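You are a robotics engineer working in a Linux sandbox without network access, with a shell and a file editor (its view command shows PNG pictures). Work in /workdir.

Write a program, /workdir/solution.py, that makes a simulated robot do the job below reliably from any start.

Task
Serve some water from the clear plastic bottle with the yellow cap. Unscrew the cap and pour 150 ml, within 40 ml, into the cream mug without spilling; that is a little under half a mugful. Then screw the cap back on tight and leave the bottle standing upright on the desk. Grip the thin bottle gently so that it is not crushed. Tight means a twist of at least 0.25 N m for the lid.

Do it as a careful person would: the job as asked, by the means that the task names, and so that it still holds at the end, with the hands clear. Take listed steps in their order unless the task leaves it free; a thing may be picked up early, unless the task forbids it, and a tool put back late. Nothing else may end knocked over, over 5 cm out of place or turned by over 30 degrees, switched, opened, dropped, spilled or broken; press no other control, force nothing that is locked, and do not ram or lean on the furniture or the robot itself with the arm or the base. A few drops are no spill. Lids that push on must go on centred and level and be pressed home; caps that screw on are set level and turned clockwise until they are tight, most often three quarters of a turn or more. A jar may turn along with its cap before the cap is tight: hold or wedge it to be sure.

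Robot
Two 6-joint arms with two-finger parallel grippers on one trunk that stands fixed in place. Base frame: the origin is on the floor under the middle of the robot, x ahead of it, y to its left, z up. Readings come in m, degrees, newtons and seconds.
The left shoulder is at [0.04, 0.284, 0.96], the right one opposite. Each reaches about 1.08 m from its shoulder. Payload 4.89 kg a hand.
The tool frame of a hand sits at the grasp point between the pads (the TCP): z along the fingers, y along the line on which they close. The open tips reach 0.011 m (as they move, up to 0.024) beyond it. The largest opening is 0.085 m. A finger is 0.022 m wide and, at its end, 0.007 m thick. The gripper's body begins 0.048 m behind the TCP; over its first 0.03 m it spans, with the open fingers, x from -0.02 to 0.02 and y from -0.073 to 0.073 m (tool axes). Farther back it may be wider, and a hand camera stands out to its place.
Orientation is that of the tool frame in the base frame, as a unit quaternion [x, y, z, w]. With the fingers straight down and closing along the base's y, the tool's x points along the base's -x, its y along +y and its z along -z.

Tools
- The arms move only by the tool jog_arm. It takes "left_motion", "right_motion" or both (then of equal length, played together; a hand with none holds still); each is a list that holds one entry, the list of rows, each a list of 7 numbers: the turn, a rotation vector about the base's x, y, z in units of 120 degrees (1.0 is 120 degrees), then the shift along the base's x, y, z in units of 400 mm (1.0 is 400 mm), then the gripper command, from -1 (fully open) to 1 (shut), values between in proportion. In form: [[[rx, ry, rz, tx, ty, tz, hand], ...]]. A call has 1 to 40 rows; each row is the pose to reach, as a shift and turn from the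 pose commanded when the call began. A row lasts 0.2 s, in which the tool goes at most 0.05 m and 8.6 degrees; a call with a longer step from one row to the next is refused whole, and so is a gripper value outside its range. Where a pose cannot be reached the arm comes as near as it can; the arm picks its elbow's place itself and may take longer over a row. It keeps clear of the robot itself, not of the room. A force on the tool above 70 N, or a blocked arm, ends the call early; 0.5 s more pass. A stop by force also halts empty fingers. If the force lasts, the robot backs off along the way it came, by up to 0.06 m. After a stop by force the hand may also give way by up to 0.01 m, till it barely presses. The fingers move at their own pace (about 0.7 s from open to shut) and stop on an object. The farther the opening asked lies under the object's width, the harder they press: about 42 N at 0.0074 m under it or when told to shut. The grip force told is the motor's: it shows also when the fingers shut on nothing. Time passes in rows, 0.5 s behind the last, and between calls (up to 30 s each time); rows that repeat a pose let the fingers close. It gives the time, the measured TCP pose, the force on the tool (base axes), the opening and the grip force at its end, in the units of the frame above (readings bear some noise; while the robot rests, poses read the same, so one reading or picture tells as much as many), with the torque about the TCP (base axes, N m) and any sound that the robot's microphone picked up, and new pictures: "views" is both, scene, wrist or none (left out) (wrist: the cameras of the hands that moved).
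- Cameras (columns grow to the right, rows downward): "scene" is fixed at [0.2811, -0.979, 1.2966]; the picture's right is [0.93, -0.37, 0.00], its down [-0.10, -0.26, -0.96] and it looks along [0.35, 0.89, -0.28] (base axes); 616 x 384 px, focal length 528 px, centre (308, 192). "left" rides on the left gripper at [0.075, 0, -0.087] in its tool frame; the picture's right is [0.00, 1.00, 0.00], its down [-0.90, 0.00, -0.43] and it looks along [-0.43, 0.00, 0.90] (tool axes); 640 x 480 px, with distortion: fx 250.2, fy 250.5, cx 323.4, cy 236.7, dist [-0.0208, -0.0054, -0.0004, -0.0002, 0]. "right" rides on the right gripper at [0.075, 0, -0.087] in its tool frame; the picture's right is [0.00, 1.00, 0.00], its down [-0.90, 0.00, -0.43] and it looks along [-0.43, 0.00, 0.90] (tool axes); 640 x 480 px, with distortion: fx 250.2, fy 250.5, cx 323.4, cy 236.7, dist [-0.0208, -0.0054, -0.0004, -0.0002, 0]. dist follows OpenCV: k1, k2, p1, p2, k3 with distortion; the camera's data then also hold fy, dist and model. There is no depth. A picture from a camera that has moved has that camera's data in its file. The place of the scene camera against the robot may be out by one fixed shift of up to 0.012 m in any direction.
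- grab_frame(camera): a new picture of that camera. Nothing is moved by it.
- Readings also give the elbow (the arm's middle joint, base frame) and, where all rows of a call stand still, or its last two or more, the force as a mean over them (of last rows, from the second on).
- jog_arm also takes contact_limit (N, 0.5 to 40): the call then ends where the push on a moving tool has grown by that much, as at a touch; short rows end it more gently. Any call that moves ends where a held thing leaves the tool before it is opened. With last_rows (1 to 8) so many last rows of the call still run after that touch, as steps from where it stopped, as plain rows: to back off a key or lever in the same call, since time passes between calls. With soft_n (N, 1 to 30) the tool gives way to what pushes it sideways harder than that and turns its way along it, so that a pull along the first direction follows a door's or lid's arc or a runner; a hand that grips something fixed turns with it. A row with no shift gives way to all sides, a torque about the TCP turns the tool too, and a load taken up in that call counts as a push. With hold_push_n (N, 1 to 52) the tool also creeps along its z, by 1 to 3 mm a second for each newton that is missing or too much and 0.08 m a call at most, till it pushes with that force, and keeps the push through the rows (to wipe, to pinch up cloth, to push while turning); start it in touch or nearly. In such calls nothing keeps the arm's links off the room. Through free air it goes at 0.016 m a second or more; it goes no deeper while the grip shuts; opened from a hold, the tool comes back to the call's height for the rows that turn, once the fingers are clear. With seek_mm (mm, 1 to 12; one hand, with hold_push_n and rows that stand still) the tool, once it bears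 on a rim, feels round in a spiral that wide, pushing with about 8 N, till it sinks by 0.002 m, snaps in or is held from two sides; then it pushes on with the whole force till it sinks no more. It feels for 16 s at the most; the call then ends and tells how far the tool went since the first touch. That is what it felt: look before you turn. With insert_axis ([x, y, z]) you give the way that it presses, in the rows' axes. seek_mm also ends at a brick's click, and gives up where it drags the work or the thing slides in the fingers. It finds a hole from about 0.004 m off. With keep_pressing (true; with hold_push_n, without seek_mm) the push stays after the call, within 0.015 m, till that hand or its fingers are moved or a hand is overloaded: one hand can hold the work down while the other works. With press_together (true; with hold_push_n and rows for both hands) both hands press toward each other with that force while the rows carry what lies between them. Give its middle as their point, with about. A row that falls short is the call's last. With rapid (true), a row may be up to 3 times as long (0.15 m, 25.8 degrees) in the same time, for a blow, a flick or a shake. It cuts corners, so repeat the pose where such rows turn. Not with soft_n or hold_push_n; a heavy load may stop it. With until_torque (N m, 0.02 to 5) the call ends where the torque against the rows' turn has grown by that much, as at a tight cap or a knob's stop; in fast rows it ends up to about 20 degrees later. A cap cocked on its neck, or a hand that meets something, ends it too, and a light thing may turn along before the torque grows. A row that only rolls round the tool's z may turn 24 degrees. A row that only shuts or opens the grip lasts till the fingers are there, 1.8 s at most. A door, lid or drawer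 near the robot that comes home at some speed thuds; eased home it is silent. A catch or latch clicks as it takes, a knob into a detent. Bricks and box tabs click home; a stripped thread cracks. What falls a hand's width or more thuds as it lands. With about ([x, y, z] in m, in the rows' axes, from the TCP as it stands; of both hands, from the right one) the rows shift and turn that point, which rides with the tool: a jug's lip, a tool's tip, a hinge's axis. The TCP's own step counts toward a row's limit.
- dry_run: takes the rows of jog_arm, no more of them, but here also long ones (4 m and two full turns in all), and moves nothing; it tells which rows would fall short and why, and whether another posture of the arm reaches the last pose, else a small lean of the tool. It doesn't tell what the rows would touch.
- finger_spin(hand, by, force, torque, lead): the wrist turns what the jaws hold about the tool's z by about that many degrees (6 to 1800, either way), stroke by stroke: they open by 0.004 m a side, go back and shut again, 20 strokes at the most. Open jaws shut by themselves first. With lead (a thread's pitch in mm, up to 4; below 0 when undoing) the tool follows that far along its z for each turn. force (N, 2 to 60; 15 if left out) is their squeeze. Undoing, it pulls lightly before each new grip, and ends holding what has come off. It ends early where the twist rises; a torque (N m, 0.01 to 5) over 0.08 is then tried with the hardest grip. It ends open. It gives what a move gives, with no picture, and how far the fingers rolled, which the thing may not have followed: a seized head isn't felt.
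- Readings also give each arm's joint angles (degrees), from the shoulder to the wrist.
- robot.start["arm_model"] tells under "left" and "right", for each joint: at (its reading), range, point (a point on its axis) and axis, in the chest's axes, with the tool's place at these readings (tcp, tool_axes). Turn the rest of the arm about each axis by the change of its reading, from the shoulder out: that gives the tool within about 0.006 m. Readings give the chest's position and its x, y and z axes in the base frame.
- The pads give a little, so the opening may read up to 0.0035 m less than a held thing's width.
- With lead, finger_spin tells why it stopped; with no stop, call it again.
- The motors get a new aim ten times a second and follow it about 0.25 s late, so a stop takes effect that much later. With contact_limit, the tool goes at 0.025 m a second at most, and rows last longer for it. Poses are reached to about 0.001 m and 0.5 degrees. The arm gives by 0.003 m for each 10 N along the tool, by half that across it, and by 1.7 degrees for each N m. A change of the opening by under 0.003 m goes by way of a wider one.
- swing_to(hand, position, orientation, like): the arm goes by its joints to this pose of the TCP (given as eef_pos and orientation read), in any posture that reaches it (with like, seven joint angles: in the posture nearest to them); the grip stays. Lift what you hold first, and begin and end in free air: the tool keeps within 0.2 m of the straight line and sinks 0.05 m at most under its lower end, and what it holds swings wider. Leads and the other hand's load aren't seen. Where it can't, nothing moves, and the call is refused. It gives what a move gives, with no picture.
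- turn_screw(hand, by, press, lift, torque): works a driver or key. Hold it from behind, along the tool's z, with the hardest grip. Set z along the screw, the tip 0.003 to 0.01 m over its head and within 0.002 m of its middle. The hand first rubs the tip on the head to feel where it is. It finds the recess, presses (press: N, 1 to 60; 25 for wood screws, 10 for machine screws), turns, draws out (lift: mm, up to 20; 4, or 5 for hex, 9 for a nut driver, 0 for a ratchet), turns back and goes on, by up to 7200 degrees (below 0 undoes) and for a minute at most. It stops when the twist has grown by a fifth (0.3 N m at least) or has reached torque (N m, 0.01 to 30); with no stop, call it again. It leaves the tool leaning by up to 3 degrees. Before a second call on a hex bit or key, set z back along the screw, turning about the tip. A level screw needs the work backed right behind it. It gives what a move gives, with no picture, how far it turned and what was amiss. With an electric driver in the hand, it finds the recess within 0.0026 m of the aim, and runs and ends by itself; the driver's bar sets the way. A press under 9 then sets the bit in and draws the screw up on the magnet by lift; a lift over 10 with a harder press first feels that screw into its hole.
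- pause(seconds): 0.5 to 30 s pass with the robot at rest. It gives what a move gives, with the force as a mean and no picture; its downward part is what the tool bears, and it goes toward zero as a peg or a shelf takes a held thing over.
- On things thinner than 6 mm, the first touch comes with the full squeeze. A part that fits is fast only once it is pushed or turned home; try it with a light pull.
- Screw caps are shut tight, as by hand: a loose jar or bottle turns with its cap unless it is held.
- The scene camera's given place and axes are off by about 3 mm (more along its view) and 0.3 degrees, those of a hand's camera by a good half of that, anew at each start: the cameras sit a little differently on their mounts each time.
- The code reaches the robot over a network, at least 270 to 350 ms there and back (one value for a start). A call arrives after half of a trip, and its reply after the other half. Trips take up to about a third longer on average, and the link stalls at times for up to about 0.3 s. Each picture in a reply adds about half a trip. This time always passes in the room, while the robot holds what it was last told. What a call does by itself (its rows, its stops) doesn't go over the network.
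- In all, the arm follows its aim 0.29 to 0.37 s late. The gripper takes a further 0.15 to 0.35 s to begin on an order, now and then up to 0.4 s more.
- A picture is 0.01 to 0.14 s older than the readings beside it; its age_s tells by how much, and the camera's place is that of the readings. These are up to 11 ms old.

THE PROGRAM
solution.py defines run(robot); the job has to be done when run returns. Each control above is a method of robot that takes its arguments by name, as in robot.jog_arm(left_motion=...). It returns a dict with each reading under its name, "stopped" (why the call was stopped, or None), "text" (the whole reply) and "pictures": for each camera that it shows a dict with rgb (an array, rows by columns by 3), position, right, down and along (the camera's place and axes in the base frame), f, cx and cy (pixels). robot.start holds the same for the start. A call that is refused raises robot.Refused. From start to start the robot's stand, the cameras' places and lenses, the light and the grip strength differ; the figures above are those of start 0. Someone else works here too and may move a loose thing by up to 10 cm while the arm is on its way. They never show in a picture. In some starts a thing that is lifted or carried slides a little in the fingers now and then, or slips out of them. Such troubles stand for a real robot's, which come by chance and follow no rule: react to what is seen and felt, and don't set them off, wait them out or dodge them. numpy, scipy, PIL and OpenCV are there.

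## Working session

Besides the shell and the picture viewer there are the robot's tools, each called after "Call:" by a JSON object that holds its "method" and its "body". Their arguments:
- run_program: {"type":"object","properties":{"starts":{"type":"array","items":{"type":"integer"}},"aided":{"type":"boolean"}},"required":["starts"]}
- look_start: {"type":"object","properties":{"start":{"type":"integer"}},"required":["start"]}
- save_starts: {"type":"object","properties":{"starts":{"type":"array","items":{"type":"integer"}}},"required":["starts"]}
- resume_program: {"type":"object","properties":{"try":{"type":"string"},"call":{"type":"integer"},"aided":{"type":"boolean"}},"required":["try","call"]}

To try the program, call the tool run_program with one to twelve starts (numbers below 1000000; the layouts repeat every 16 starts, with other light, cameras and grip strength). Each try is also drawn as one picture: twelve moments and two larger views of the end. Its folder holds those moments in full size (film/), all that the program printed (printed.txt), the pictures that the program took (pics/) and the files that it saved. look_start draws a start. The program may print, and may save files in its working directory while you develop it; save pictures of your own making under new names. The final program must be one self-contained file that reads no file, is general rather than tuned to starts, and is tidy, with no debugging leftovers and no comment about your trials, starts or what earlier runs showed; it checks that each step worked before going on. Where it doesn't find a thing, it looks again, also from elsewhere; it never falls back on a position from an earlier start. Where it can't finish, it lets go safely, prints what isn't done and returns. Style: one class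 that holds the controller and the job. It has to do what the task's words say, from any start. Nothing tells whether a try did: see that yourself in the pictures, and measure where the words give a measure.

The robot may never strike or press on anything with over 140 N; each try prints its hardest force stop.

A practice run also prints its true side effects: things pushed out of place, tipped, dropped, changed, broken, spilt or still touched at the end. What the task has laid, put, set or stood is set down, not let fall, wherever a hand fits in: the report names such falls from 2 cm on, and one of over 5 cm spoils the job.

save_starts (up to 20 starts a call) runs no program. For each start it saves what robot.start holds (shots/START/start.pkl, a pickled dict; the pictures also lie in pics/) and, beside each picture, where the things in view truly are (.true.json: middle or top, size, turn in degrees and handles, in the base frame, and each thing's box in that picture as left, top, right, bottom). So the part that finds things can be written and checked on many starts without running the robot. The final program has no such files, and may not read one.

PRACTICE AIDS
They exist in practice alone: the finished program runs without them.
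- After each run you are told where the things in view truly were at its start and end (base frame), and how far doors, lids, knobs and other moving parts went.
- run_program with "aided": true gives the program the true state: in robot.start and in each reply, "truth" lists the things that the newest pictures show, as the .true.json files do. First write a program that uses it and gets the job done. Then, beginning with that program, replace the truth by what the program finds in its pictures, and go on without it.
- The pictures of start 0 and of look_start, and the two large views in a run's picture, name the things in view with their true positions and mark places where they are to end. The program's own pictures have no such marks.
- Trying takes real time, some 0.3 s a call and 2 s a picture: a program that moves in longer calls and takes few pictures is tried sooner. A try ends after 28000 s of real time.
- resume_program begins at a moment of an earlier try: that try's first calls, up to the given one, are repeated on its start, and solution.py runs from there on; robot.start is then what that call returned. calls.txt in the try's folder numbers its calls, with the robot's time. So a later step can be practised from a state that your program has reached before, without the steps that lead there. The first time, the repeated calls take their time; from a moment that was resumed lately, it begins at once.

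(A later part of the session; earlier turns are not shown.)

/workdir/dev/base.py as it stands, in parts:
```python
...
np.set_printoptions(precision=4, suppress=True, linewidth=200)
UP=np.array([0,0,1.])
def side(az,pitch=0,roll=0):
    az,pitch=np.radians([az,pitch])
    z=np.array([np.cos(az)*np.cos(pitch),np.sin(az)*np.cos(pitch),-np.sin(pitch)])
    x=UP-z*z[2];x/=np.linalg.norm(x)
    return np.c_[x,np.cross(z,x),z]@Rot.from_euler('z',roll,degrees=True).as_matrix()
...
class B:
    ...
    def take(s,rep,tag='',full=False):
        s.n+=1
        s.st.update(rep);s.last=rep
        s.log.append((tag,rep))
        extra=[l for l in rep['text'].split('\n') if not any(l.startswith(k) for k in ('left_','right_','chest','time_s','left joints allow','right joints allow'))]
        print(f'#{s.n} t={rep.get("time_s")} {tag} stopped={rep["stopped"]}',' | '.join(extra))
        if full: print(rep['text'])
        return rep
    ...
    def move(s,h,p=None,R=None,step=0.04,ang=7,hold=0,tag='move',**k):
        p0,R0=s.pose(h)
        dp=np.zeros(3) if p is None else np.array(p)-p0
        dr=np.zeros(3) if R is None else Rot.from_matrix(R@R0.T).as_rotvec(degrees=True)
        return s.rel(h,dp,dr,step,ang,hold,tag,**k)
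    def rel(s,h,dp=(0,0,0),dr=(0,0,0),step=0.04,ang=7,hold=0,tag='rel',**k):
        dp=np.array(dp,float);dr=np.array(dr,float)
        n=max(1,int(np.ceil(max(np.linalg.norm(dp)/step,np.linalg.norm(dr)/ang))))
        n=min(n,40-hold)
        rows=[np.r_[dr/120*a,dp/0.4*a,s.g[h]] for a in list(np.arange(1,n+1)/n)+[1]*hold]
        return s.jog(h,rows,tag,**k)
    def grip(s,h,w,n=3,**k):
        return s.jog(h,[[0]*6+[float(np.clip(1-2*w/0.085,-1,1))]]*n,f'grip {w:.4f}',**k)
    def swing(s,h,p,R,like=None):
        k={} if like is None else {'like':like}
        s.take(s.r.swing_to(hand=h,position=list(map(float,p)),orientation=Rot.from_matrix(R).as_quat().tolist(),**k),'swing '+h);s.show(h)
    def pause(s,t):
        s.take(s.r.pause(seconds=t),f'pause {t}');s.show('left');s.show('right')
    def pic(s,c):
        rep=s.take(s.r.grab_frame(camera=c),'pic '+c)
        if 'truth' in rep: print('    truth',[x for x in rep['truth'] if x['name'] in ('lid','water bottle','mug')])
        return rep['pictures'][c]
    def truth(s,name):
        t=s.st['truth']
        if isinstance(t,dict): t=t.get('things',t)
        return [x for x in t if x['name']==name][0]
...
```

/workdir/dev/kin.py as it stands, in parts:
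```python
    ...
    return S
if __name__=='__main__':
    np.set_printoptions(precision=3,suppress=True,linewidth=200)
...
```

```bash
cd /workdir; grep -v truth runs/003_start0/printed.txt | cut -c1-250 | head -48; cat > dev/mont.py <<'E'
import sys,glob,cv2,numpy as np,os
def mont(files,cols=3,w=640,out='/workdir/dev/z.png'):
    ims=[]
    for f in files:
        m=cv2.imread(f) if isinstance(f,str) else f
        m=cv2.resize(m,(w,int(w*m.shape[0]/m.shape[1])),interpolation=cv2.INTER_AREA if w<m.shape[1] else cv2.INTER_CUBIC)
        if isinstance(f,str): cv2.putText(m,os.path.basename(f)[:-4],(4,18),0,0.6,(0,0,255),2)
        ims.append(m)
    H=max(m.shape[0] for m in ims)
    ims=[np.pad(m,((0,H-m.shape[0]),(0,0),(0,0))) for m in ims]
    while len(ims)%cols: ims.append(ims[0]*0)
    cv2.imwrite(out,np.vstack([np.hstack(ims[i:i+cols]) for i in range(0,len(ims),cols)]))
if __name__=='__main__':
    run=glob.glob(f'/workdir/runs/{sys.argv[1]}*')[0]
    fs=[f for f in sorted(glob.glob(run+'/pics/*.png')) if not os.path.basename(f).startswith('000')]
    if len(sys.argv)>2: fs=eval('fs['+sys.argv[2]+']') if ':' in sys.argv[2] else [f for f in fs if any(k in os.path.basename(f) for k in sys.argv[2].split(','))]
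    cols=int(sys.argv[3]) if len(sys.argv)>3 else 3
    w=int(sys.argv[4]) if len(sys.argv)>4 else 560
    mont(fs,cols,w)
E
python3 dev/mont.py 003
```

```text
#1 t=4.3 swing right stopped=None 
     right [0.6772, -0.0361, 0.9995] [0.673, 0.213, 0.675, -0.215] F [0.0, -0.6, -0.1] M None T [0.02, 0.05, 0.02] w 0.0852 g 0.0 [14.2, 23.0, 0.0, 107.1, 40.4, -68.9, 0.2]
#2 t=6.2 move right stopped=None 
     right [0.7027, -0.0186, 0.8504] [0.675, 0.212, 0.675, -0.21] F [0.1, -0.1, 0.3] M None T [0.0, -0.02, -0.02] w 0.0852 g 0.1 [15.6, 41.6, 0.0, 104.9, 56.5, -70.9, -0.2]
#3 t=8.4 move right stopped=None 
     right [0.7987, 0.0496, 0.8506] [0.676, 0.213, 0.672, -0.214] F [0.4, 0.0, -0.2] M None T [-0.02, -0.01, 0.01] w 0.0852 g 0.1 [19.2, 52.1, 0.0, 81.4, 43.2, -74.0, 0.1]
#4 t=10.6 grip 0.0660 right stopped=None 
     right [0.7985, 0.0501, 0.8501] [0.675, 0.213, 0.673, -0.213] F [-0.8, 0.6, 0.1] M [-0.22, 0.13, -0.12] T [0.01, -0.04, -0.03] w 0.0663 g 0.1 [19.3, 52.1, 0.0, 81.4, 43.3, -74.2, 0.1]
#5 t=12.8 grip 0.0605 right stopped=None 
     right [0.7986, 0.0498, 0.8501] [0.675, 0.213, 0.673, -0.214] F [-0.2, -1.3, 0.5] M [-0.08, -0.6, 0.05] T [0.02, 0.0, 0.0] w 0.062 g 8.8 [19.3, 52.1, 0.0, 81.4, 43.4, -74.2, 0.1]
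#6 t=14.7 pause 1 stopped=None 
     left [0.5171, 0.2165, 1.1631] [0.0, 1.0, 0.0, 0.0] F [-0.3, -0.3, 0.1] M [0.03, -0.02, 0.11] T [0.0, 0.01, -0.02] w 0.0852 g 0.2 [8.5, -1.3, 0.0, 88.3, 87.0, 90.0, 8.4]
     right [0.7986, 0.0498, 0.8501] [0.676, 0.212, 0.673, -0.213] F [-0.9, 0.2, 0.5] M [-0.21, -0.34, 0.06] T [0.01, 0.01, -0.02] w 0.062 g 8.6 [19.3, 52.1, 0.0, 81.4, 43.4, -74.2, 0.1]
#7 t=16.5 rel right stopped=None 
     right [0.7986, 0.0505, 0.8712] [0.676, 0.212, 0.673, -0.213] F [-0.6, 0.3, -5.1] M None T [0.02, -0.03, 0.01] w 0.062 g 8.8 [19.3, 50.2, 0.0, 81.3, 41.2, -74.3, 0.1]
#8 t=21.3 pause 4 stopped=None 
     left [0.5173, 0.2165, 1.1631] [0.0, 1.0, 0.0, 0.0] F [0.2, 0.1, 0.1] M [-0.02, 0.0, 0.03] T [0.01, 0.0, 0.0] w 0.0852 g 0.1 [8.5, -1.3, 0.0, 88.3, 87.0, 90.0, 8.5]
     right [0.7986, 0.0505, 0.8714] [0.676, 0.213, 0.672, -0.214] F [-0.2, 0.7, -5.4] M [-0.04, 0.06, -4.92] T [0.02, 0.02, 0.02] w 0.062 g 8.4 [19.3, 50.2, 0.0, 81.3, 41.3, -74.3, 0.1]
#9 t=None pic right stopped=None taken
#10 t=24.2 move right stopped=None 
     right [0.6794, 0.0295, 0.8685] [0.676, 0.213, 0.672, -0.214] F [0.3, -0.1, -4.6] M None T [0.02, 0.03, -0.01] w 0.062 g 8.3 [21.6, 40.1, 0.0, 103.5, 53.4, -76.5, 0.1]
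#11 t=26.8 rel right stopped=stopped in row 8 (right hand): the force on the tool changed by as much as was asked; the commanded pose now lies on the row's line, as far along as the tool got stopped in row 8 (right hand): the force on the tool change
     right [0.68, 0.0295, 0.8504] [0.676, 0.212, 0.673, -0.213] F [0.6, -0.3, -4.7] M None T [-0.03, -0.03, 0.01] w 0.062 g 8.5 [21.5, 42.2, 0.0, 103.4, 55.4, -76.5, 0.1]
#12 t=28.8 pause 1 stopped=None 
     left [0.5172, 0.2165, 1.1631] [0.0, 1.0, 0.0, 0.0] F [0.9, 0.9, 1.3] M [-0.11, -0.08, 0.16] T [-0.04, -0.02, -0.01] w 0.0852 g 0.1 [8.5, -1.3, 0.0, 88.3, 87.0, 90.0, 8.4]
     right [0.6797, 0.0286, 0.8504] [0.676, 0.212, 0.673, -0.213] F [0.7, -0.3, -4.4] M [-0.09, 0.0, -4.9] T [-0.01, -0.03, -0.02] w 0.062 g 8.2 [21.5, 42.1, 0.0, 103.6, 55.4, -76.4, 0.1]
#13 t=31.4 move left stopped=None 
     left [0.6768, 0.0295, 1.07] [0.0, 1.0, 0.0, -0.001] F [-0.3, 0.1, -0.1] M None T [-0.05, 0.02, 0.02] w 0.0852 g 0.2 [21.8, 32.1, 0.0, 59.0, 91.1, 90.0, 21.7]
#14 t=None pic left stopped=None taken
#15 t=34.0 grip 0.0500 left stopped=None 
     left [0.6771, 0.0294, 1.0705] [0.0, 1.0, 0.0, 0.0] F [0.4, -1.0, 0.3] M [-0.06, -0.25, 0.02] T [0.0, 0.01, -0.04] w 0.0505 g 0.0 [21.8, 32.1, 0.0, 59.0, 91.1, 90.0, 21.7]
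#16 t=35.4 move left stopped=None 
     left [0.6829, 0.0267, 1.0089] [0.0, 1.0, 0.0, -0.001] F [-0.2, -1.1, 0.9] M None T [0.02, 0.0, -0.03] w 0.0505 g 0.1 [21.8, 34.0, 0.0, 65.0, 98.9, 90.0, 21.8]
#17 t=None pic left stopped=None taken
#18 t=38.0 move left stopped=None 
     left [0.6822, 0.0315, 0.9669] [0.0, 1.0, 0.0, 0.0] F [0.4, -1.0, 0.1] M None T [0.04, 0.0, -0.03] w 0.0505 g 0.1 [21.4, 34.7, 0.0, 70.1, 104.8, 90.0, 21.4]
#19 t=None pic left stopped=None taken
#20 t=None pic right stopped=None taken
#21 t=None pic scene stopped=None taken
#22 t=88.7 spin stopped=it has come off its thread and is still held fingers rolled: -491.0 | strokes: 5 | stopped: it has come off its thread and is still held
time_s: 88.7
left_eef_pos: [0.6803, 0.0288, 0.9766]
left_orientation: [0.913, -0.408, -0.004, -0.003]
left_contact_force: [0.5, 0.4, -0.1]
left_wrist_torque: [0.01, 0.02, 0.04]
left_width: 0.031
left_grasp_force: 42.0
left_joint angles: [21.8, 34.6, 0.0, 68.8, 103.0, 90.3, 153.6]
```

View /workdir/dev/z.png

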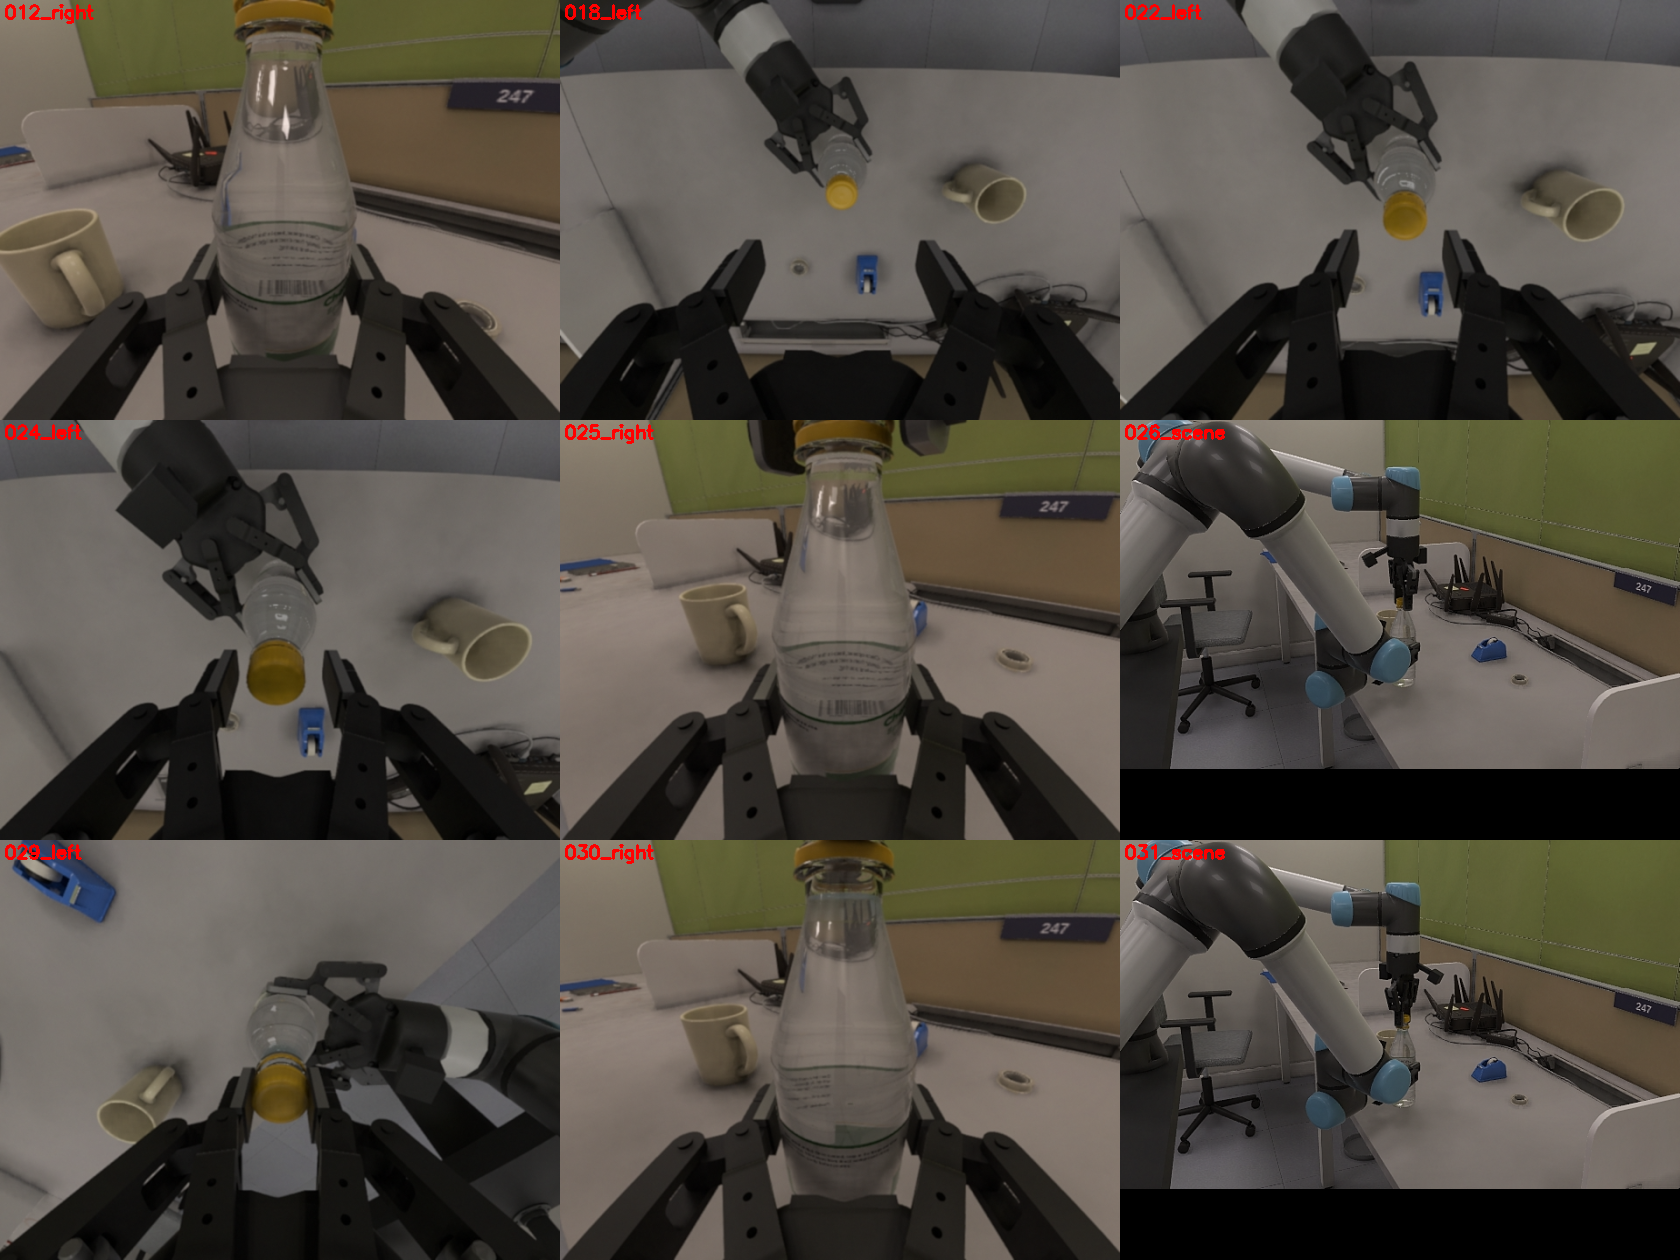

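```bash
cd /workdir; cat > dev/e3.py <<'E'
def run(robot):
    s=B(robot)
    W={0.5171:0.0595,0.579:0.0585,0.46:0.0575,0.4802:0.0565,0.5571:0.0555,0.5372:0.054}[robot.start['left_eef_pos'][0]]
    b=np.array(s.truth('water bottle')['centre']);b[2]=0.75
    R=side(35);z=R[:,2]
    s.swing('right',b-0.15*z+UP*0.25,R,[10,30,0,110,50,-70,0])
    s.move('right',b-0.12*z+UP*0.10,R)
    s.pic('right')
    b=np.array(s.truth('water bottle')['centre']);b[2]=0.75
    s.move('right',b-0.12*z+UP*0.10,R)
    s.move('right',b+UP*0.10,R,step=0.02)
    s.grip('right',0.068)
    s.grip('right',W)
    s.rel('right',[0,0,0.02],step=0.005)
    s.pause(4)
    s.take(robot.grab_frame(camera='right'))
    print(W,s.st['right_width'],s.st['right_grasp_force'])
E
cat dev/base.py dev/e3.py > solution.py
```

```text
(no output)
```

Call:
{"method": "run_program", "body": {"starts": [0,1,2,3,4,5], "aided": true}}

```text
start 0: the program ran to its end; ended at 22 s after 10 calls; force stops 0; side effects: bottle is still touched; picture: runs/004_start0/film.png
truly, at the start (base frame, m): water bottle middle [0.8, 0.05, 0.856], turned 0.0 degrees; mug middle [0.74, 0.262, 0.797], turned -90.0 degrees; lid middle [0.8, 0.05, 0.96], turned 0.0 degrees
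truly, at the end (base frame, m): water bottle middle [0.798, 0.05, 0.878], turned 1.0 degrees; mug middle [0.74, 0.262, 0.797], turned -90.0 degrees; lid middle [0.798, 0.05, 0.981], turned 1.0 degrees; empty tape core middle [0.972, 0.083, 0.787], turned 100.0 degrees; tape spindle middle [0.972, 0.087, 0.787], turned 90.0 degrees; tape dispenser middle [0.962, 0.087, 0.776], turned -90.0 degrees; clear tape roll middle [0.951, -0.072, 0.756], turned -90.0 degrees; network cable middle [1.111, 0.165, 0.745]; cable flap middle [1.21, -0.05, 0.767], turned to 27.0 degrees (shut 0.0, open 100.0); power adapter middle [1.148, 0.311, 0.764], turned -59.0 degrees
truly, parts that move: tape end slides from 0 (shut) to 90 (open) mm: 0 at the start, 0 to 0 on the way, 0 at the end; cable flap turns from 0 (shut) to 100 (open) degrees: 27 at the start, 27 to 27 on the way, 27 at the end
#1 t=4.3 swing right stopped=None 
     right [0.6774, -0.0358, 0.9998] [0.674, 0.214, 0.674, -0.212] F [0.0, -0.6, -0.1] M None T [0.02, 0.05, 0.02] w 0.0852 g 0.0 [14.2, 23.0, 0.0, 106.9, 39.7, -69.1, -0.2]
#2 t=6.2 move right stopped=None 
     right [0.7021, -0.0199, 0.8499] [0.673, 0.212, 0.675, -0.214] F [0.1, -0.1, 0.3] M None T [0.0, -0.02, -0.02] w 0.0852 g 0.1 [15.3, 41.7, 0.0, 105.2, 57.1, -70.2, 0.1]
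#3 t=None pic right stopped=None taken
    truth [{'name': 'water bottle', 'centre': [0.8, 0.05, 0.856], 'size': [0.064, 0.064, 0.213], 'yaw': 0.0, 'tilt': 0, 'foot_top_z': [0.75, 0.963]}, {'name': 'mug', 'centre': [0.74, 0.262, 0.797], 'size': [0.116, 0.078, 0.095], 'yaw': -90.0, 'tilt': 0, 'foot_top_z': [0.75, 0.845], 'handles': [[0.74, 0.208, 0.805]]}, {'name': 'lid', 'centre': [0.8, 0.05, 0.96], 'size': [0.032, 0.032, 0.013], 'yaw': 0.0, 'tilt': 0, 'foot_top_z': [0.953, 0.966]}]
#4 t=7.9 move right stopped=None 
     right [0.7019, -0.018, 0.8502] [0.673, 0.213, 0.675, -0.215] F [0.3, -0.2, 0.5] M None T [0.02, -0.01, -0.02] w 0.0852 g 0.1 [15.6, 41.7, 0.0, 105.0, 56.8, -70.4, 0.1]
#5 t=10.2 move right stopped=None 
     right [0.8002, 0.0524, 0.8493] [0.676, 0.212, 0.674, -0.21] F [0.4, -0.9, -0.8] M None T [0.04, -0.04, 0.03] w 0.0852 g 0.1 [19.6, 52.5, 0.0, 80.8, 42.9, -74.9, -0.3]
#6 t=12.4 grip 0.0680 right stopped=None 
     right [0.8002, 0.0523, 0.8493] [0.677, 0.212, 0.674, -0.208] F [0.0, 0.0, 0.3] M [0.06, 0.03, 0.03] T [-0.01, -0.01, 0.0] w 0.068 g 0.0 [19.6, 52.4, 0.0, 80.8, 42.9, -74.9, -0.3]
#7 t=14.4 grip 0.0595 right stopped=None 
     right [0.8008, 0.0517, 0.8495] [0.677, 0.211, 0.674, -0.209] F [-0.1, -0.9, -0.1] M [0.23, -0.46, 0.38] T [0.04, 0.04, -0.02] w 0.0619 g 10.7 [19.5, 52.4, 0.0, 80.8, 43.0, -74.9, -0.2]
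#8 t=16.2 rel right stopped=None 
     right [0.7993, 0.0502, 0.8707] [0.676, 0.212, 0.674, -0.209] F [-0.4, 0.2, -4.8] M None T [0.0, -0.01, 0.0] w 0.0619 g 10.5 [19.5, 50.3, 0.0, 81.2, 41.2, -74.8, -0.2]
#9 t=21.1 pause 4 stopped=None 
     left [0.5173, 0.2165, 1.1631] [0.0, 1.0, 0.0, 0.0] F [-0.5, -0.2, 0.0] M [-0.11, -0.03, 0.11] T [-0.02, -0.01, 0.02] w 0.0852 g 0.0 [8.5, -1.3, 0.0, 88.3, 87.0, 90.0, 8.4]
     right [0.7993, 0.0503, 0.8708] [0.676, 0.212, 0.674, -0.209] F [-0.2, 0.4, -4.8] M [0.13, 0.03, -4.95] T [0.0, -0.01, -0.01] w 0.0619 g 10.4 [19.5, 50.3, 0.0, 81.2, 41.2, -74.9, -0.2]
#10 t=None  stopped=None taken
0.0595 0.0619 10.4

start 1: the program ran to its end; ended at 22 s after 10 calls; force stops 0; side effects: bottle is still touched; picture: runs/004_start1/film.png
truly, at the start (base frame, m): water bottle middle [0.8, 0.0, 0.856], turned 0.0 degrees; mug middle [0.74, 0.212, 0.797], turned -90.0 degrees; lid middle [0.8, 0.0, 0.96], turned 0.0 degrees
truly, at the end (base frame, m): water bottle middle [0.799, 0.001, 0.876], turned 0.0 degrees; mug middle [0.74, 0.212, 0.797], turned -90.0 degrees; lid middle [0.799, 0.001, 0.98], turned 0.0 degrees; empty tape core middle [0.972, 0.033, 0.787], turned 100.0 degrees; tape spindle middle [0.972, 0.037, 0.787], turned 90.0 degrees; tape dispenser middle [0.962, 0.037, 0.776], turned -90.0 degrees; clear tape roll middle [0.951, -0.122, 0.756], turned -90.0 degrees; network cable middle [1.111, 0.115, 0.745]; cable flap middle [1.21, -0.1, 0.767], turned to 27.0 degrees (shut 0.0, open 100.0); power adapter middle [1.148, 0.261, 0.764], turned -59.0 degrees
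truly, parts that move: tape end slides from 0 (shut) to 90 (open) mm: 0 at the start, 0 to 0 on the way, 0 at the end; cable flap turns from 0 (shut) to 100 (open) degrees: 27 at the start, 27 to 27 on the way, 27 at the end
#1 t=4.1 swing right stopped=None 
     right [0.6772, -0.086, 0.9995] [0.674, 0.214, 0.674, -0.213] F [0.1, -0.5, 0.3] M None T [-0.02, -0.01, 0.01] w 0.0853 g 0.0 [8.0, 20.4, 0.0, 110.9, 41.2, -62.9, -0.1]
#2 t=5.9 move right stopped=None 
     right [0.7016, -0.0691, 0.8491] [0.674, 0.214, 0.674, -0.213] F [0.2, -1.2, -1.0] M None T [0.0, -0.01, -0.01] w 0.0853 g 0.0 [9.7, 39.9, 0.0, 109.3, 59.2, -64.6, -0.1]
#3 t=None pic right stopped=None taken
    truth [{'name': 'water bottle', 'centre': [0.8, 0.0, 0.856], 'size': [0.064, 0.064, 0.213], 'yaw': 0.0, 'tilt': 0, 'foot_top_z': [0.75, 0.963]}, {'name': 'mug', 'centre': [0.74, 0.212, 0.797], 'size': [0.116, 0.078, 0.095], 'yaw': -90.0, 'tilt': 0, 'foot_top_z': [0.75, 0.845], 'handles': [[0.74, 0.158, 0.805]]}, {'name': 'lid', 'centre': [0.8, 0.0, 0.96], 'size': [0.032, 0.032, 0.013], 'yaw': 0.0, 'tilt': 0, 'foot_top_z': [0.953, 0.966]}]
#4 t=7.7 move right stopped=None 
     right [0.7019, -0.0696, 0.8505] [0.676, 0.211, 0.675, -0.21] F [-0.1, -0.9, 0.1] M None T [-0.01, 0.02, -0.02] w 0.0853 g 0.0 [9.9, 39.7, 0.0, 109.4, 58.9, -65.3, -0.1]
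#5 t=10.1 move right stopped=None 
     right [0.8001, 0.0013, 0.8505] [0.673, 0.214, 0.674, -0.215] F [0.6, 0.7, -0.7] M None T [0.03, -0.03, 0.0] w 0.0853 g 0.0 [14.8, 49.9, 0.0, 86.3, 46.4, -69.5, 0.0]
#6 t=12.1 grip 0.0680 right stopped=None 
     right [0.7999, 0.0012, 0.8506] [0.673, 0.214, 0.674, -0.214] F [0.3, 0.4, 0.6] M [0.04, -0.01, -0.07] T [0.0, -0.03, 0.04] w 0.0685 g 0.0 [14.8, 49.9, 0.0, 86.4, 46.4, -69.5, 0.0]
#7 t=14.2 grip 0.0585 right stopped=None 
     right [0.8, 0.001, 0.8507] [0.673, 0.214, 0.675, -0.214] F [-0.2, -0.4, 0.0] M [-0.04, -0.73, 0.14] T [0.02, 0.0, -0.04] w 0.0617 g 14.4 [14.7, 49.9, 0.0, 86.4, 46.5, -69.5, 0.0]
#8 t=15.9 rel right stopped=None 
     right [0.7997, 0.001, 0.8709] [0.673, 0.214, 0.675, -0.214] F [0.6, -0.1, -5.2] M None T [-0.03, 0.02, 0.0] w 0.0612 g 15.2 [14.8, 47.9, 0.0, 86.5, 44.5, -69.5, 0.0]
#9 t=20.8 pause 4 stopped=None 
     left [0.5791, 0.2458, 1.1329] [0.0, 1.0, 0.0, 0.0] F [-0.3, -0.5, 0.1] M [-0.1, 0.08, 0.08] T [-0.01, 0.0, 0.03] w 0.0852 g 0.0 [4.4, 5.2, 0.0, 86.0, 91.2, 90.0, 4.4]
     right [0.7997, 0.0011, 0.8708] [0.673, 0.214, 0.674, -0.214] F [1.0, -1.0, -5.2] M [-0.07, 0.0, -5.03] T [-0.02, 0.0, 0.01] w 0.0612 g 14.2 [14.8, 47.9, 0.0, 86.5, 44.5, -69.5, 0.0]
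#10 t=None  stopped=None taken
0.0585 0.0612 14.2

start 2: the program ran to its end; ended at 21 s after 10 calls; force stops 0; side effects: bottle is still touched; picture: runs/004_start2/film.png
truly, at the start (base frame, m): water bottle middle [0.8, -0.05, 0.856], turned 0.0 degrees; mug middle [0.74, 0.162, 0.797], turned -90.0 degrees; lid middle [0.8, -0.05, 0.96], turned 0.0 degrees
truly, at the end (base frame, m): water bottle middle [0.801, -0.05, 0.876], turned 0.0 degrees; mug middle [0.74, 0.162, 0.797], turned -90.0 degrees; lid middle [0.801, -0.05, 0.979], turned 0.0 degrees; empty tape core middle [0.972, -0.016, 0.787], turned 100.0 degrees; tape spindle middle [0.972, -0.013, 0.787], turned 90.0 degrees; tape dispenser middle [0.962, -0.013, 0.776], turned -90.0 degrees; clear tape roll middle [0.951, -0.172, 0.756], turned -90.0 degrees; network cable middle [1.111, 0.065, 0.745]; cable flap middle [1.21, -0.15, 0.767], turned to 27.0 degrees (shut 0.0, open 100.0); power adapter middle [1.148, 0.211, 0.764], turned -59.0 degrees
truly, parts that move: tape end slides from 0 (shut) to 90 (open) mm: 0 at the start, 0 to 0 on the way, 0 at the end; cable flap turns from 0 (shut) to 100 (open) degrees: 27 at the start, 27 to 27 on the way, 27 at the end
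#1 t=3.9 swing right stopped=None 
     right [0.6769, -0.1361, 0.9994] [0.673, 0.212, 0.676, -0.213] F [0.2, -0.3, 0.7] M None T [-0.01, 0.01, -0.01] w 0.0853 g 0.0 [1.5, 18.3, 0.0, 114.3, 42.9, -56.5, 0.1]
#2 t=5.7 move right stopped=None 
     right [0.7024, -0.118, 0.8501] [0.675, 0.216, 0.673, -0.212] F [0.6, 0.3, -0.2] M None T [0.03, -0.01, 0.0] w 0.0853 g 0.1 [3.7, 38.3, 0.0, 112.5, 60.6, -58.5, -0.4]
#3 t=None pic right stopped=None taken
    truth [{'name': 'water bottle', 'centre': [0.8, -0.05, 0.856], 'size': [0.064, 0.064, 0.213], 'yaw': 0.0, 'tilt': 0, 'foot_top_z': [0.75, 0.963]}, {'name': 'mug', 'centre': [0.74, 0.162, 0.797], 'size': [0.116, 0.078, 0.095], 'yaw': -90.0, 'tilt': 0, 'foot_top_z': [0.75, 0.845], 'handles': [[0.74, 0.108, 0.805]]}, {'name': 'lid', 'centre': [0.8, -0.05, 0.96], 'size': [0.032, 0.032, 0.013], 'yaw': 0.0, 'tilt': 0, 'foot_top_z': [0.953, 0.966]}]
#4 t=7.6 move right stopped=None 
     right [0.7015, -0.1184, 0.8495] [0.676, 0.208, 0.674, -0.213] F [0.4, 0.3, 0.4] M None T [0.0, 0.0, 0.02] w 0.0853 g 0.1 [3.8, 38.4, 0.0, 112.9, 61.3, -59.2, 0.5]
#5 t=9.8 move right stopped=None 
     right [0.7987, -0.0498, 0.8517] [0.673, 0.213, 0.675, -0.213] F [0.0, 0.6, -0.4] M None T [0.03, 0.0, -0.01] w 0.0853 g 0.1 [9.9, 47.7, 0.0, 91.2, 49.2, -64.8, 0.0]
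#6 t=11.8 grip 0.0680 right stopped=None 
     right [0.7986, -0.0498, 0.8515] [0.673, 0.213, 0.675, -0.213] F [0.6, 0.2, -0.6] M [0.05, 0.17, 0.0] T [0.01, 0.0, 0.05] w 0.0681 g 0.0 [10.0, 47.7, 0.0, 91.2, 49.2, -64.8, 0.0]
#7 t=13.9 grip 0.0575 right stopped=None 
     right [0.7988, -0.0501, 0.8516] [0.672, 0.213, 0.676, -0.214] F [-0.9, -0.2, -0.2] M [0.4, -0.28, 0.43] T [0.07, -0.04, 0.01] w 0.0614 g 15.9 [9.9, 47.7, 0.0, 91.2, 49.3, -64.8, 0.1]
#8 t=15.7 rel right stopped=None 
     right [0.7993, -0.0507, 0.8707] [0.673, 0.213, 0.675, -0.213] F [0.5, -0.1, -4.5] M None T [-0.02, 0.02, 0.04] w 0.0614 g 16.0 [9.8, 45.8, 0.0, 91.2, 47.1, -64.7, 0.0]
#9 t=20.6 pause 4 stopped=None 
     left [0.4602, 0.115, 1.1938] [0.0, 1.0, 0.0, 0.0] F [-0.6, -0.3, -0.1] M [0.08, 0.06, 0.04] T [0.03, 0.03, -0.01] w 0.0849 g 0.1 [21.9, -0.5, 0.0, 83.1, 82.6, 90.0, 21.9]
     right [0.7993, -0.0507, 0.8708] [0.673, 0.213, 0.675, -0.213] F [0.0, 0.3, -4.6] M [-0.02, 0.08, -5.01] T [0.01, 0.0, 0.0] w 0.0614 g 16.0 [9.8, 45.8, 0.0, 91.2, 47.1, -64.7, 0.0]
#10 t=None  stopped=None taken
0.0575 0.0614 16.0

start 3: the program ran to its end; ended at 22 s after 10 calls; force stops 0; side effects: bottle is still touched; picture: runs/004_start3/film.png
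truly, at the start (base frame, m): water bottle middle [0.8, 0.05, 0.856], turned 0.0 degrees; mug middle [0.74, 0.262, 0.797], turned -90.0 degrees; lid middle [0.8, 0.05, 0.96], turned 0.0 degrees
truly, at the end (base frame, m): water bottle middle [0.8, 0.051, 0.876], turned 0.0 degrees; mug middle [0.74, 0.262, 0.797], turned -90.0 degrees; lid middle [0.8, 0.051, 0.98], turned 0.0 degrees; empty tape core middle [0.972, 0.083, 0.787], turned 100.0 degrees; tape spindle middle [0.972, 0.087, 0.787], turned 90.0 degrees; tape dispenser middle [0.962, 0.087, 0.776], turned -90.0 degrees; clear tape roll middle [0.951, -0.072, 0.756], turned -90.0 degrees; network cable middle [1.111, 0.165, 0.745]; cable flap middle [1.21, -0.05, 0.767], turned to 27.0 degrees (shut 0.0, open 100.0); power adapter middle [1.148, 0.311, 0.764], turned -59.0 degrees
truly, parts that move: tape end slides from 0 (shut) to 90 (open) mm: 0 at the start, 0 to 0 on the way, 0 at the end; cable flap turns from 0 (shut) to 100 (open) degrees: 27 at the start, 27 to 27 on the way, 27 at the end
#1 t=4.2 swing right stopped=None 
     right [0.6775, -0.0358, 0.9997] [0.673, 0.215, 0.675, -0.213] F [-0.3, 0.4, 0.2] M None T [0.02, 0.03, 0.01] w 0.0851 g 0.1 [14.2, 23.0, 0.0, 106.9, 40.0, -68.9, -0.2]
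#2 t=6.0 move right stopped=None 
     right [0.7035, -0.0188, 0.8509] [0.675, 0.209, 0.674, -0.213] F [0.1, -0.3, 0.2] M None T [-0.01, -0.01, 0.02] w 0.0851 g 0.0 [15.6, 41.6, 0.0, 104.8, 56.5, -70.8, 0.3]
#3 t=None pic right stopped=None taken
    truth [{'name': 'water bottle', 'centre': [0.8, 0.05, 0.856], 'size': [0.064, 0.064, 0.213], 'yaw': 0.0, 'tilt': 0, 'foot_top_z': [0.75, 0.963]}, {'name': 'mug', 'centre': [0.74, 0.262, 0.797], 'size': [0.116, 0.078, 0.095], 'yaw': -90.0, 'tilt': 0, 'foot_top_z': [0.75, 0.845], 'handles': [[0.74, 0.208, 0.805]]}, {'name': 'lid', 'centre': [0.8, 0.05, 0.96], 'size': [0.032, 0.032, 0.013], 'yaw': 0.0, 'tilt': 0, 'foot_top_z': [0.953, 0.966]}]
#4 t=7.7 move right stopped=None 
     right [0.7012, -0.0183, 0.8499] [0.674, 0.212, 0.675, -0.21] F [-0.5, 0.6, 0.5] M None T [0.02, 0.01, -0.03] w 0.0851 g 0.0 [15.7, 41.6, 0.0, 105.2, 56.8, -70.9, -0.2]
#5 t=10.2 move right stopped=None 
     right [0.798, 0.0486, 0.8495] [0.675, 0.213, 0.673, -0.213] F [0.5, -0.3, 0.2] M None T [-0.02, 0.0, 0.04] w 0.0851 g 0.1 [19.1, 52.1, 0.0, 81.7, 43.6, -74.0, 0.0]
#6 t=12.2 grip 0.0680 right stopped=None 
     right [0.798, 0.0488, 0.8493] [0.675, 0.213, 0.673, -0.213] F [-0.1, 0.7, -0.1] M [-0.03, 0.03, -0.06] T [0.01, 0.01, -0.02] w 0.0679 g 0.0 [19.2, 52.1, 0.0, 81.6, 43.5, -74.0, 0.0]
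#7 t=14.2 grip 0.0565 right stopped=None 
     right [0.7979, 0.0486, 0.8493] [0.674, 0.215, 0.673, -0.215] F [0.0, -0.2, 0.1] M [0.02, -0.19, 0.11] T [-0.01, 0.03, 0.02] w 0.061 g 18.6 [19.0, 52.1, 0.0, 81.7, 43.6, -73.5, 0.0]
#8 t=16.0 rel right stopped=None 
     right [0.7977, 0.0497, 0.8695] [0.675, 0.215, 0.672, -0.215] F [-0.7, 0.1, -5.5] M None T [0.02, 0.03, -0.02] w 0.061 g 18.2 [19.2, 50.2, 0.0, 81.6, 41.7, -73.8, 0.0]
#9 t=20.9 pause 4 stopped=None 
     left [0.4803, 0.2891, 1.1582] [0.0, 1.0, 0.0, 0.0] F [-0.8, 0.3, -0.2] M [0.06, 0.05, 0.05] T [0.04, 0.01, 0.0] w 0.0851 g 0.1 [-0.4, -9.8, 0.0, 96.6, 86.9, 90.0, -0.5]
     right [0.7977, 0.0496, 0.8692] [0.675, 0.215, 0.673, -0.215] F [0.0, 0.5, -5.0] M [-0.08, 0.05, -4.91] T [0.0, 0.02, 0.01] w 0.061 g 18.2 [19.1, 50.3, 0.0, 81.6, 41.7, -73.8, 0.0]
#10 t=None  stopped=None taken
0.0565 0.061 18.2

start 4: the program ran to its end; ended at 22 s after 10 calls; force stops 0; side effects: bottle is still touched; picture: runs/004_start4/film.png
truly, at the start (base frame, m): water bottle middle [0.8, 0.0, 0.856], turned 0.0 degrees; mug middle [0.74, 0.212, 0.797], turned -90.0 degrees; lid middle [0.8, 0.0, 0.96], turned 0.0 degrees
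truly, at the end (base frame, m): water bottle middle [0.801, 0.0, 0.875], turned -1.0 degrees; mug middle [0.74, 0.212, 0.797], turned -90.0 degrees; lid middle [0.802, 0.0, 0.979], turned -1.0 degrees; empty tape core middle [0.972, 0.034, 0.787], turned 100.0 degrees; tape spindle middle [0.972, 0.037, 0.787], turned 90.0 degrees; tape dispenser middle [0.962, 0.037, 0.776], turned -90.0 degrees; clear tape roll middle [0.951, -0.122, 0.756], turned -90.0 degrees; network cable middle [1.111, 0.115, 0.745]; cable flap middle [1.21, -0.1, 0.767], turned to 27.0 degrees (shut 0.0, open 100.0); power adapter middle [1.148, 0.261, 0.764], turned -59.0 degrees
truly, parts that move: tape end slides from 0 (shut) to 90 (open) mm: 0 at the start, 0 to 0 on the way, 0 at the end; cable flap turns from 0 (shut) to 100 (open) degrees: 27 at the start, 27 to 27 on the way, 27 at the end
#1 t=4.2 swing right stopped=None 
     right [0.6769, -0.0863, 1.0001] [0.673, 0.215, 0.674, -0.214] F [-0.3, 0.9, 0.2] M None T [0.0, 0.0, 0.0] w 0.0853 g 0.0 [8.0, 20.3, 0.0, 110.9, 41.3, -62.7, -0.1]
#2 t=6.1 move right stopped=None 
     right [0.7018, -0.0683, 0.851] [0.675, 0.209, 0.675, -0.211] F [0.7, 0.4, -0.2] M None T [0.02, 0.0, 0.0] w 0.0853 g 0.0 [10.0, 39.7, 0.0, 109.4, 59.1, -65.4, 0.3]
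#3 t=None pic right stopped=None taken
    truth [{'name': 'water bottle', 'centre': [0.8, 0.0, 0.856], 'size': [0.064, 0.064, 0.213], 'yaw': 0.0, 'tilt': 0, 'foot_top_z': [0.75, 0.963]}, {'name': 'mug', 'centre': [0.74, 0.212, 0.797], 'size': [0.116, 0.078, 0.095], 'yaw': -90.0, 'tilt': 0, 'foot_top_z': [0.75, 0.845], 'handles': [[0.74, 0.158, 0.805]]}, {'name': 'lid', 'centre': [0.8, 0.0, 0.96], 'size': [0.032, 0.032, 0.013], 'yaw': 0.0, 'tilt': 0, 'foot_top_z': [0.953, 0.966]}]
#4 t=7.9 move right stopped=None 
     right [0.7018, -0.0684, 0.8494] [0.675, 0.212, 0.674, -0.214] F [-0.1, 0.2, -0.2] M None T [-0.03, -0.01, 0.01] w 0.0853 g 0.0 [9.8, 39.9, 0.0, 109.3, 59.1, -64.7, 0.2]
#5 t=10.3 move right stopped=None 
     right [0.8001, -0.0012, 0.8499] [0.673, 0.215, 0.675, -0.212] F [0.9, -0.3, -0.6] M None T [0.01, -0.02, 0.01] w 0.0853 g 0.0 [14.6, 49.9, 0.0, 86.6, 46.6, -69.4, -0.2]
#6 t=12.4 grip 0.0680 right stopped=None 
     right [0.8001, -0.0013, 0.8498] [0.673, 0.215, 0.675, -0.212] F [-0.8, 0.0, -0.4] M [0.12, -0.02, 0.07] T [0.0, 0.04, 0.0] w 0.068 g 0.1 [14.6, 49.9, 0.0, 86.6, 46.6, -69.5, -0.2]
#7 t=14.4 grip 0.0555 right stopped=None 
     right [0.8, -0.0011, 0.8499] [0.673, 0.215, 0.675, -0.212] F [-0.9, 0.9, -0.3] M [-0.13, 0.39, 0.08] T [-0.03, 0.04, 0.02] w 0.0609 g 21.4 [14.6, 49.9, 0.0, 86.6, 46.6, -69.4, -0.2]
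#8 t=16.3 rel right stopped=None 
     right [0.8002, -0.0008, 0.8683] [0.674, 0.214, 0.675, -0.212] F [-0.4, 1.3, -5.0] M None T [-0.04, 0.01, -0.01] w 0.0609 g 21.3 [14.6, 48.1, 0.0, 86.5, 44.7, -69.5, -0.2]
#9 t=21.1 pause 4 stopped=None 
     left [0.5573, 0.2347, 1.1179] [0.0, 1.0, 0.0, 0.0] F [-0.6, -0.3, 0.5] M [-0.13, -0.12, -0.06] T [-0.01, -0.02, 0.0] w 0.0849 g 0.1 [5.8, 3.0, 0.0, 90.6, 93.6, 90.0, 5.8]
     right [0.8002, -0.0008, 0.8683] [0.673, 0.214, 0.675, -0.212] F [-0.2, 0.2, -4.7] M [0.09, -0.05, -4.9] T [0.01, 0.01, 0.01] w 0.0609 g 21.1 [14.6, 48.1, 0.0, 86.5, 44.7, -69.5, -0.2]
#10 t=None  stopped=None taken
0.0555 0.0609 21.1

start 5: the program ran to its end; ended at 22 s after 10 calls; force stops 0; side effects: bottle is still touched; picture: runs/004_start5/film.png
truly, at the start (base frame, m): water bottle middle [0.8, -0.05, 0.856], turned 0.0 degrees; mug middle [0.74, 0.162, 0.797], turned -90.0 degrees; lid middle [0.8, -0.05, 0.96], turned 0.0 degrees
truly, at the end (base frame, m): water bottle middle [0.801, -0.05, 0.877], turned 0.0 degrees; mug middle [0.74, 0.162, 0.797], turned -90.0 degrees; lid middle [0.802, -0.051, 0.981], turned 0.0 degrees; empty tape core middle [0.972, -0.016, 0.787], turned 100.0 degrees; tape spindle middle [0.972, -0.013, 0.787], turned 90.0 degrees; tape dispenser middle [0.962, -0.013, 0.776], turned -90.0 degrees; clear tape roll middle [0.951, -0.172, 0.756], turned -90.0 degrees; network cable middle [1.111, 0.065, 0.745]; cable flap middle [1.21, -0.15, 0.767], turned to 27.0 degrees (shut 0.0, open 100.0); power adapter middle [1.148, 0.211, 0.764], turned -59.0 degrees
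truly, parts that move: tape end slides from 0 (shut) to 90 (open) mm: 0 at the start, 0 to 0 on the way, 0 at the end; cable flap turns from 0 (shut) to 100 (open) degrees: 27 at the start, 27 to 27 on the way, 27 at the end
#1 t=4.0 swing right stopped=None 
     right [0.6769, -0.1361, 0.9997] [0.674, 0.212, 0.675, -0.212] F [0.7, 0.1, -0.5] M None T [0.02, -0.01, -0.03] w 0.0853 g 0.1 [1.5, 18.2, 0.0, 114.2, 42.5, -56.6, 0.0]
#2 t=5.8 move right stopped=None 
     right [0.7012, -0.1181, 0.8505] [0.673, 0.212, 0.676, -0.213] F [1.0, 0.4, -0.1] M None T [-0.03, 0.02, -0.01] w 0.0853 g 0.1 [3.7, 38.3, 0.0, 112.9, 61.4, -58.8, 0.0]
#3 t=None pic right stopped=None taken
    truth [{'name': 'water bottle', 'centre': [0.8, -0.05, 0.856], 'size': [0.064, 0.064, 0.213], 'yaw': 0.0, 'tilt': 0, 'foot_top_z': [0.75, 0.963]}, {'name': 'mug', 'centre': [0.74, 0.162, 0.797], 'size': [0.116, 0.078, 0.095], 'yaw': -90.0, 'tilt': 0, 'foot_top_z': [0.75, 0.845], 'handles': [[0.74, 0.108, 0.805]]}, {'name': 'lid', 'centre': [0.8, -0.05, 0.96], 'size': [0.032, 0.032, 0.013], 'yaw': 0.0, 'tilt': 0, 'foot_top_z': [0.953, 0.966]}]
#4 t=7.6 move right stopped=None 
     right [0.702, -0.119, 0.8496] [0.674, 0.212, 0.675, -0.212] F [0.1, 0.1, 0.4] M None T [0.0, 0.02, 0.02] w 0.0853 g 0.0 [3.7, 38.4, 0.0, 112.8, 61.3, -58.8, 0.0]
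#5 t=9.8 move right stopped=None 
     right [0.8002, -0.0504, 0.8495] [0.675, 0.217, 0.672, -0.213] F [-0.6, 0.5, 0.3] M None T [0.01, 0.01, -0.01] w 0.0853 g 0.1 [9.7, 47.9, 0.0, 90.7, 48.2, -64.3, -0.4]
#6 t=11.8 grip 0.0680 right stopped=None 
     right [0.8001, -0.0505, 0.8495] [0.677, 0.215, 0.67, -0.215] F [0.0, 0.3, 1.1] M [0.13, 0.01, -0.01] T [-0.01, 0.0, 0.01] w 0.0682 g 0.0 [9.8, 47.8, 0.0, 90.6, 47.8, -64.4, 0.0]
#7 t=14.5 grip 0.0540 right stopped=None 
     right [0.8001, -0.0502, 0.8495] [0.677, 0.215, 0.671, -0.215] F [0.1, 0.5, -0.3] M [-0.17, 0.3, 0.22] T [-0.05, -0.03, 0.03] w 0.059 g 46.6 [9.8, 47.9, 0.0, 90.6, 47.9, -64.3, -0.2]
#8 t=16.3 rel right stopped=None 
     right [0.8008, -0.0507, 0.8706] [0.676, 0.216, 0.67, -0.216] F [0.1, -0.5, -4.8] M None T [-0.03, -0.01, -0.01] w 0.059 g 45.8 [9.7, 45.8, 0.0, 90.6, 45.8, -64.3, -0.1]
#9 t=21.2 pause 4 stopped=None 
     left [0.5373, 0.1609, 1.1445] [0.0, 1.0, 0.0, 0.0] F [0.9, 0.4, -0.2] M [-0.05, 0.03, -0.05] T [0.01, 0.0, 0.0] w 0.0853 g 0.1 [14.2, 4.6, 0.0, 85.0, 89.6, 90.0, 14.2]
     right [0.8008, -0.0507, 0.8705] [0.676, 0.216, 0.67, -0.216] F [0.5, 0.2, -4.8] M [-0.06, -0.11, -4.82] T [-0.01, 0.0, -0.02] w 0.059 g 45.6 [9.7, 45.8, 0.0, 90.6, 45.8, -64.3, -0.1]
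#10 t=None  stopped=None taken
0.054 0.059 45.6
```

```bash
cd /workdir; python3 -c "
import sys,glob;sys.path.insert(0,'dev')
from mont import *
mont([sorted(glob.glob(f'runs/004_start{i}/pics/*right.png'))[-1] for i in (0,3,5)]+[sorted(glob.glob(f'runs/004_start{i}/film/*.png'))[-1] for i in (1,3,5)],3,600)
"
python3 - <<'E'
s=open('/workdir/dev/base.py').read()
s=s.replace("UP=np.array([0,0,1.])","UP=np.array([0,0,1.])\nimport builtins\ndef print(*a):\n    with open('dbg.txt','a') as f: builtins.print(*a,file=f)\n")
open('/workdir/dev/base.py','w').write(s)
E
```

```text
(no output)
```

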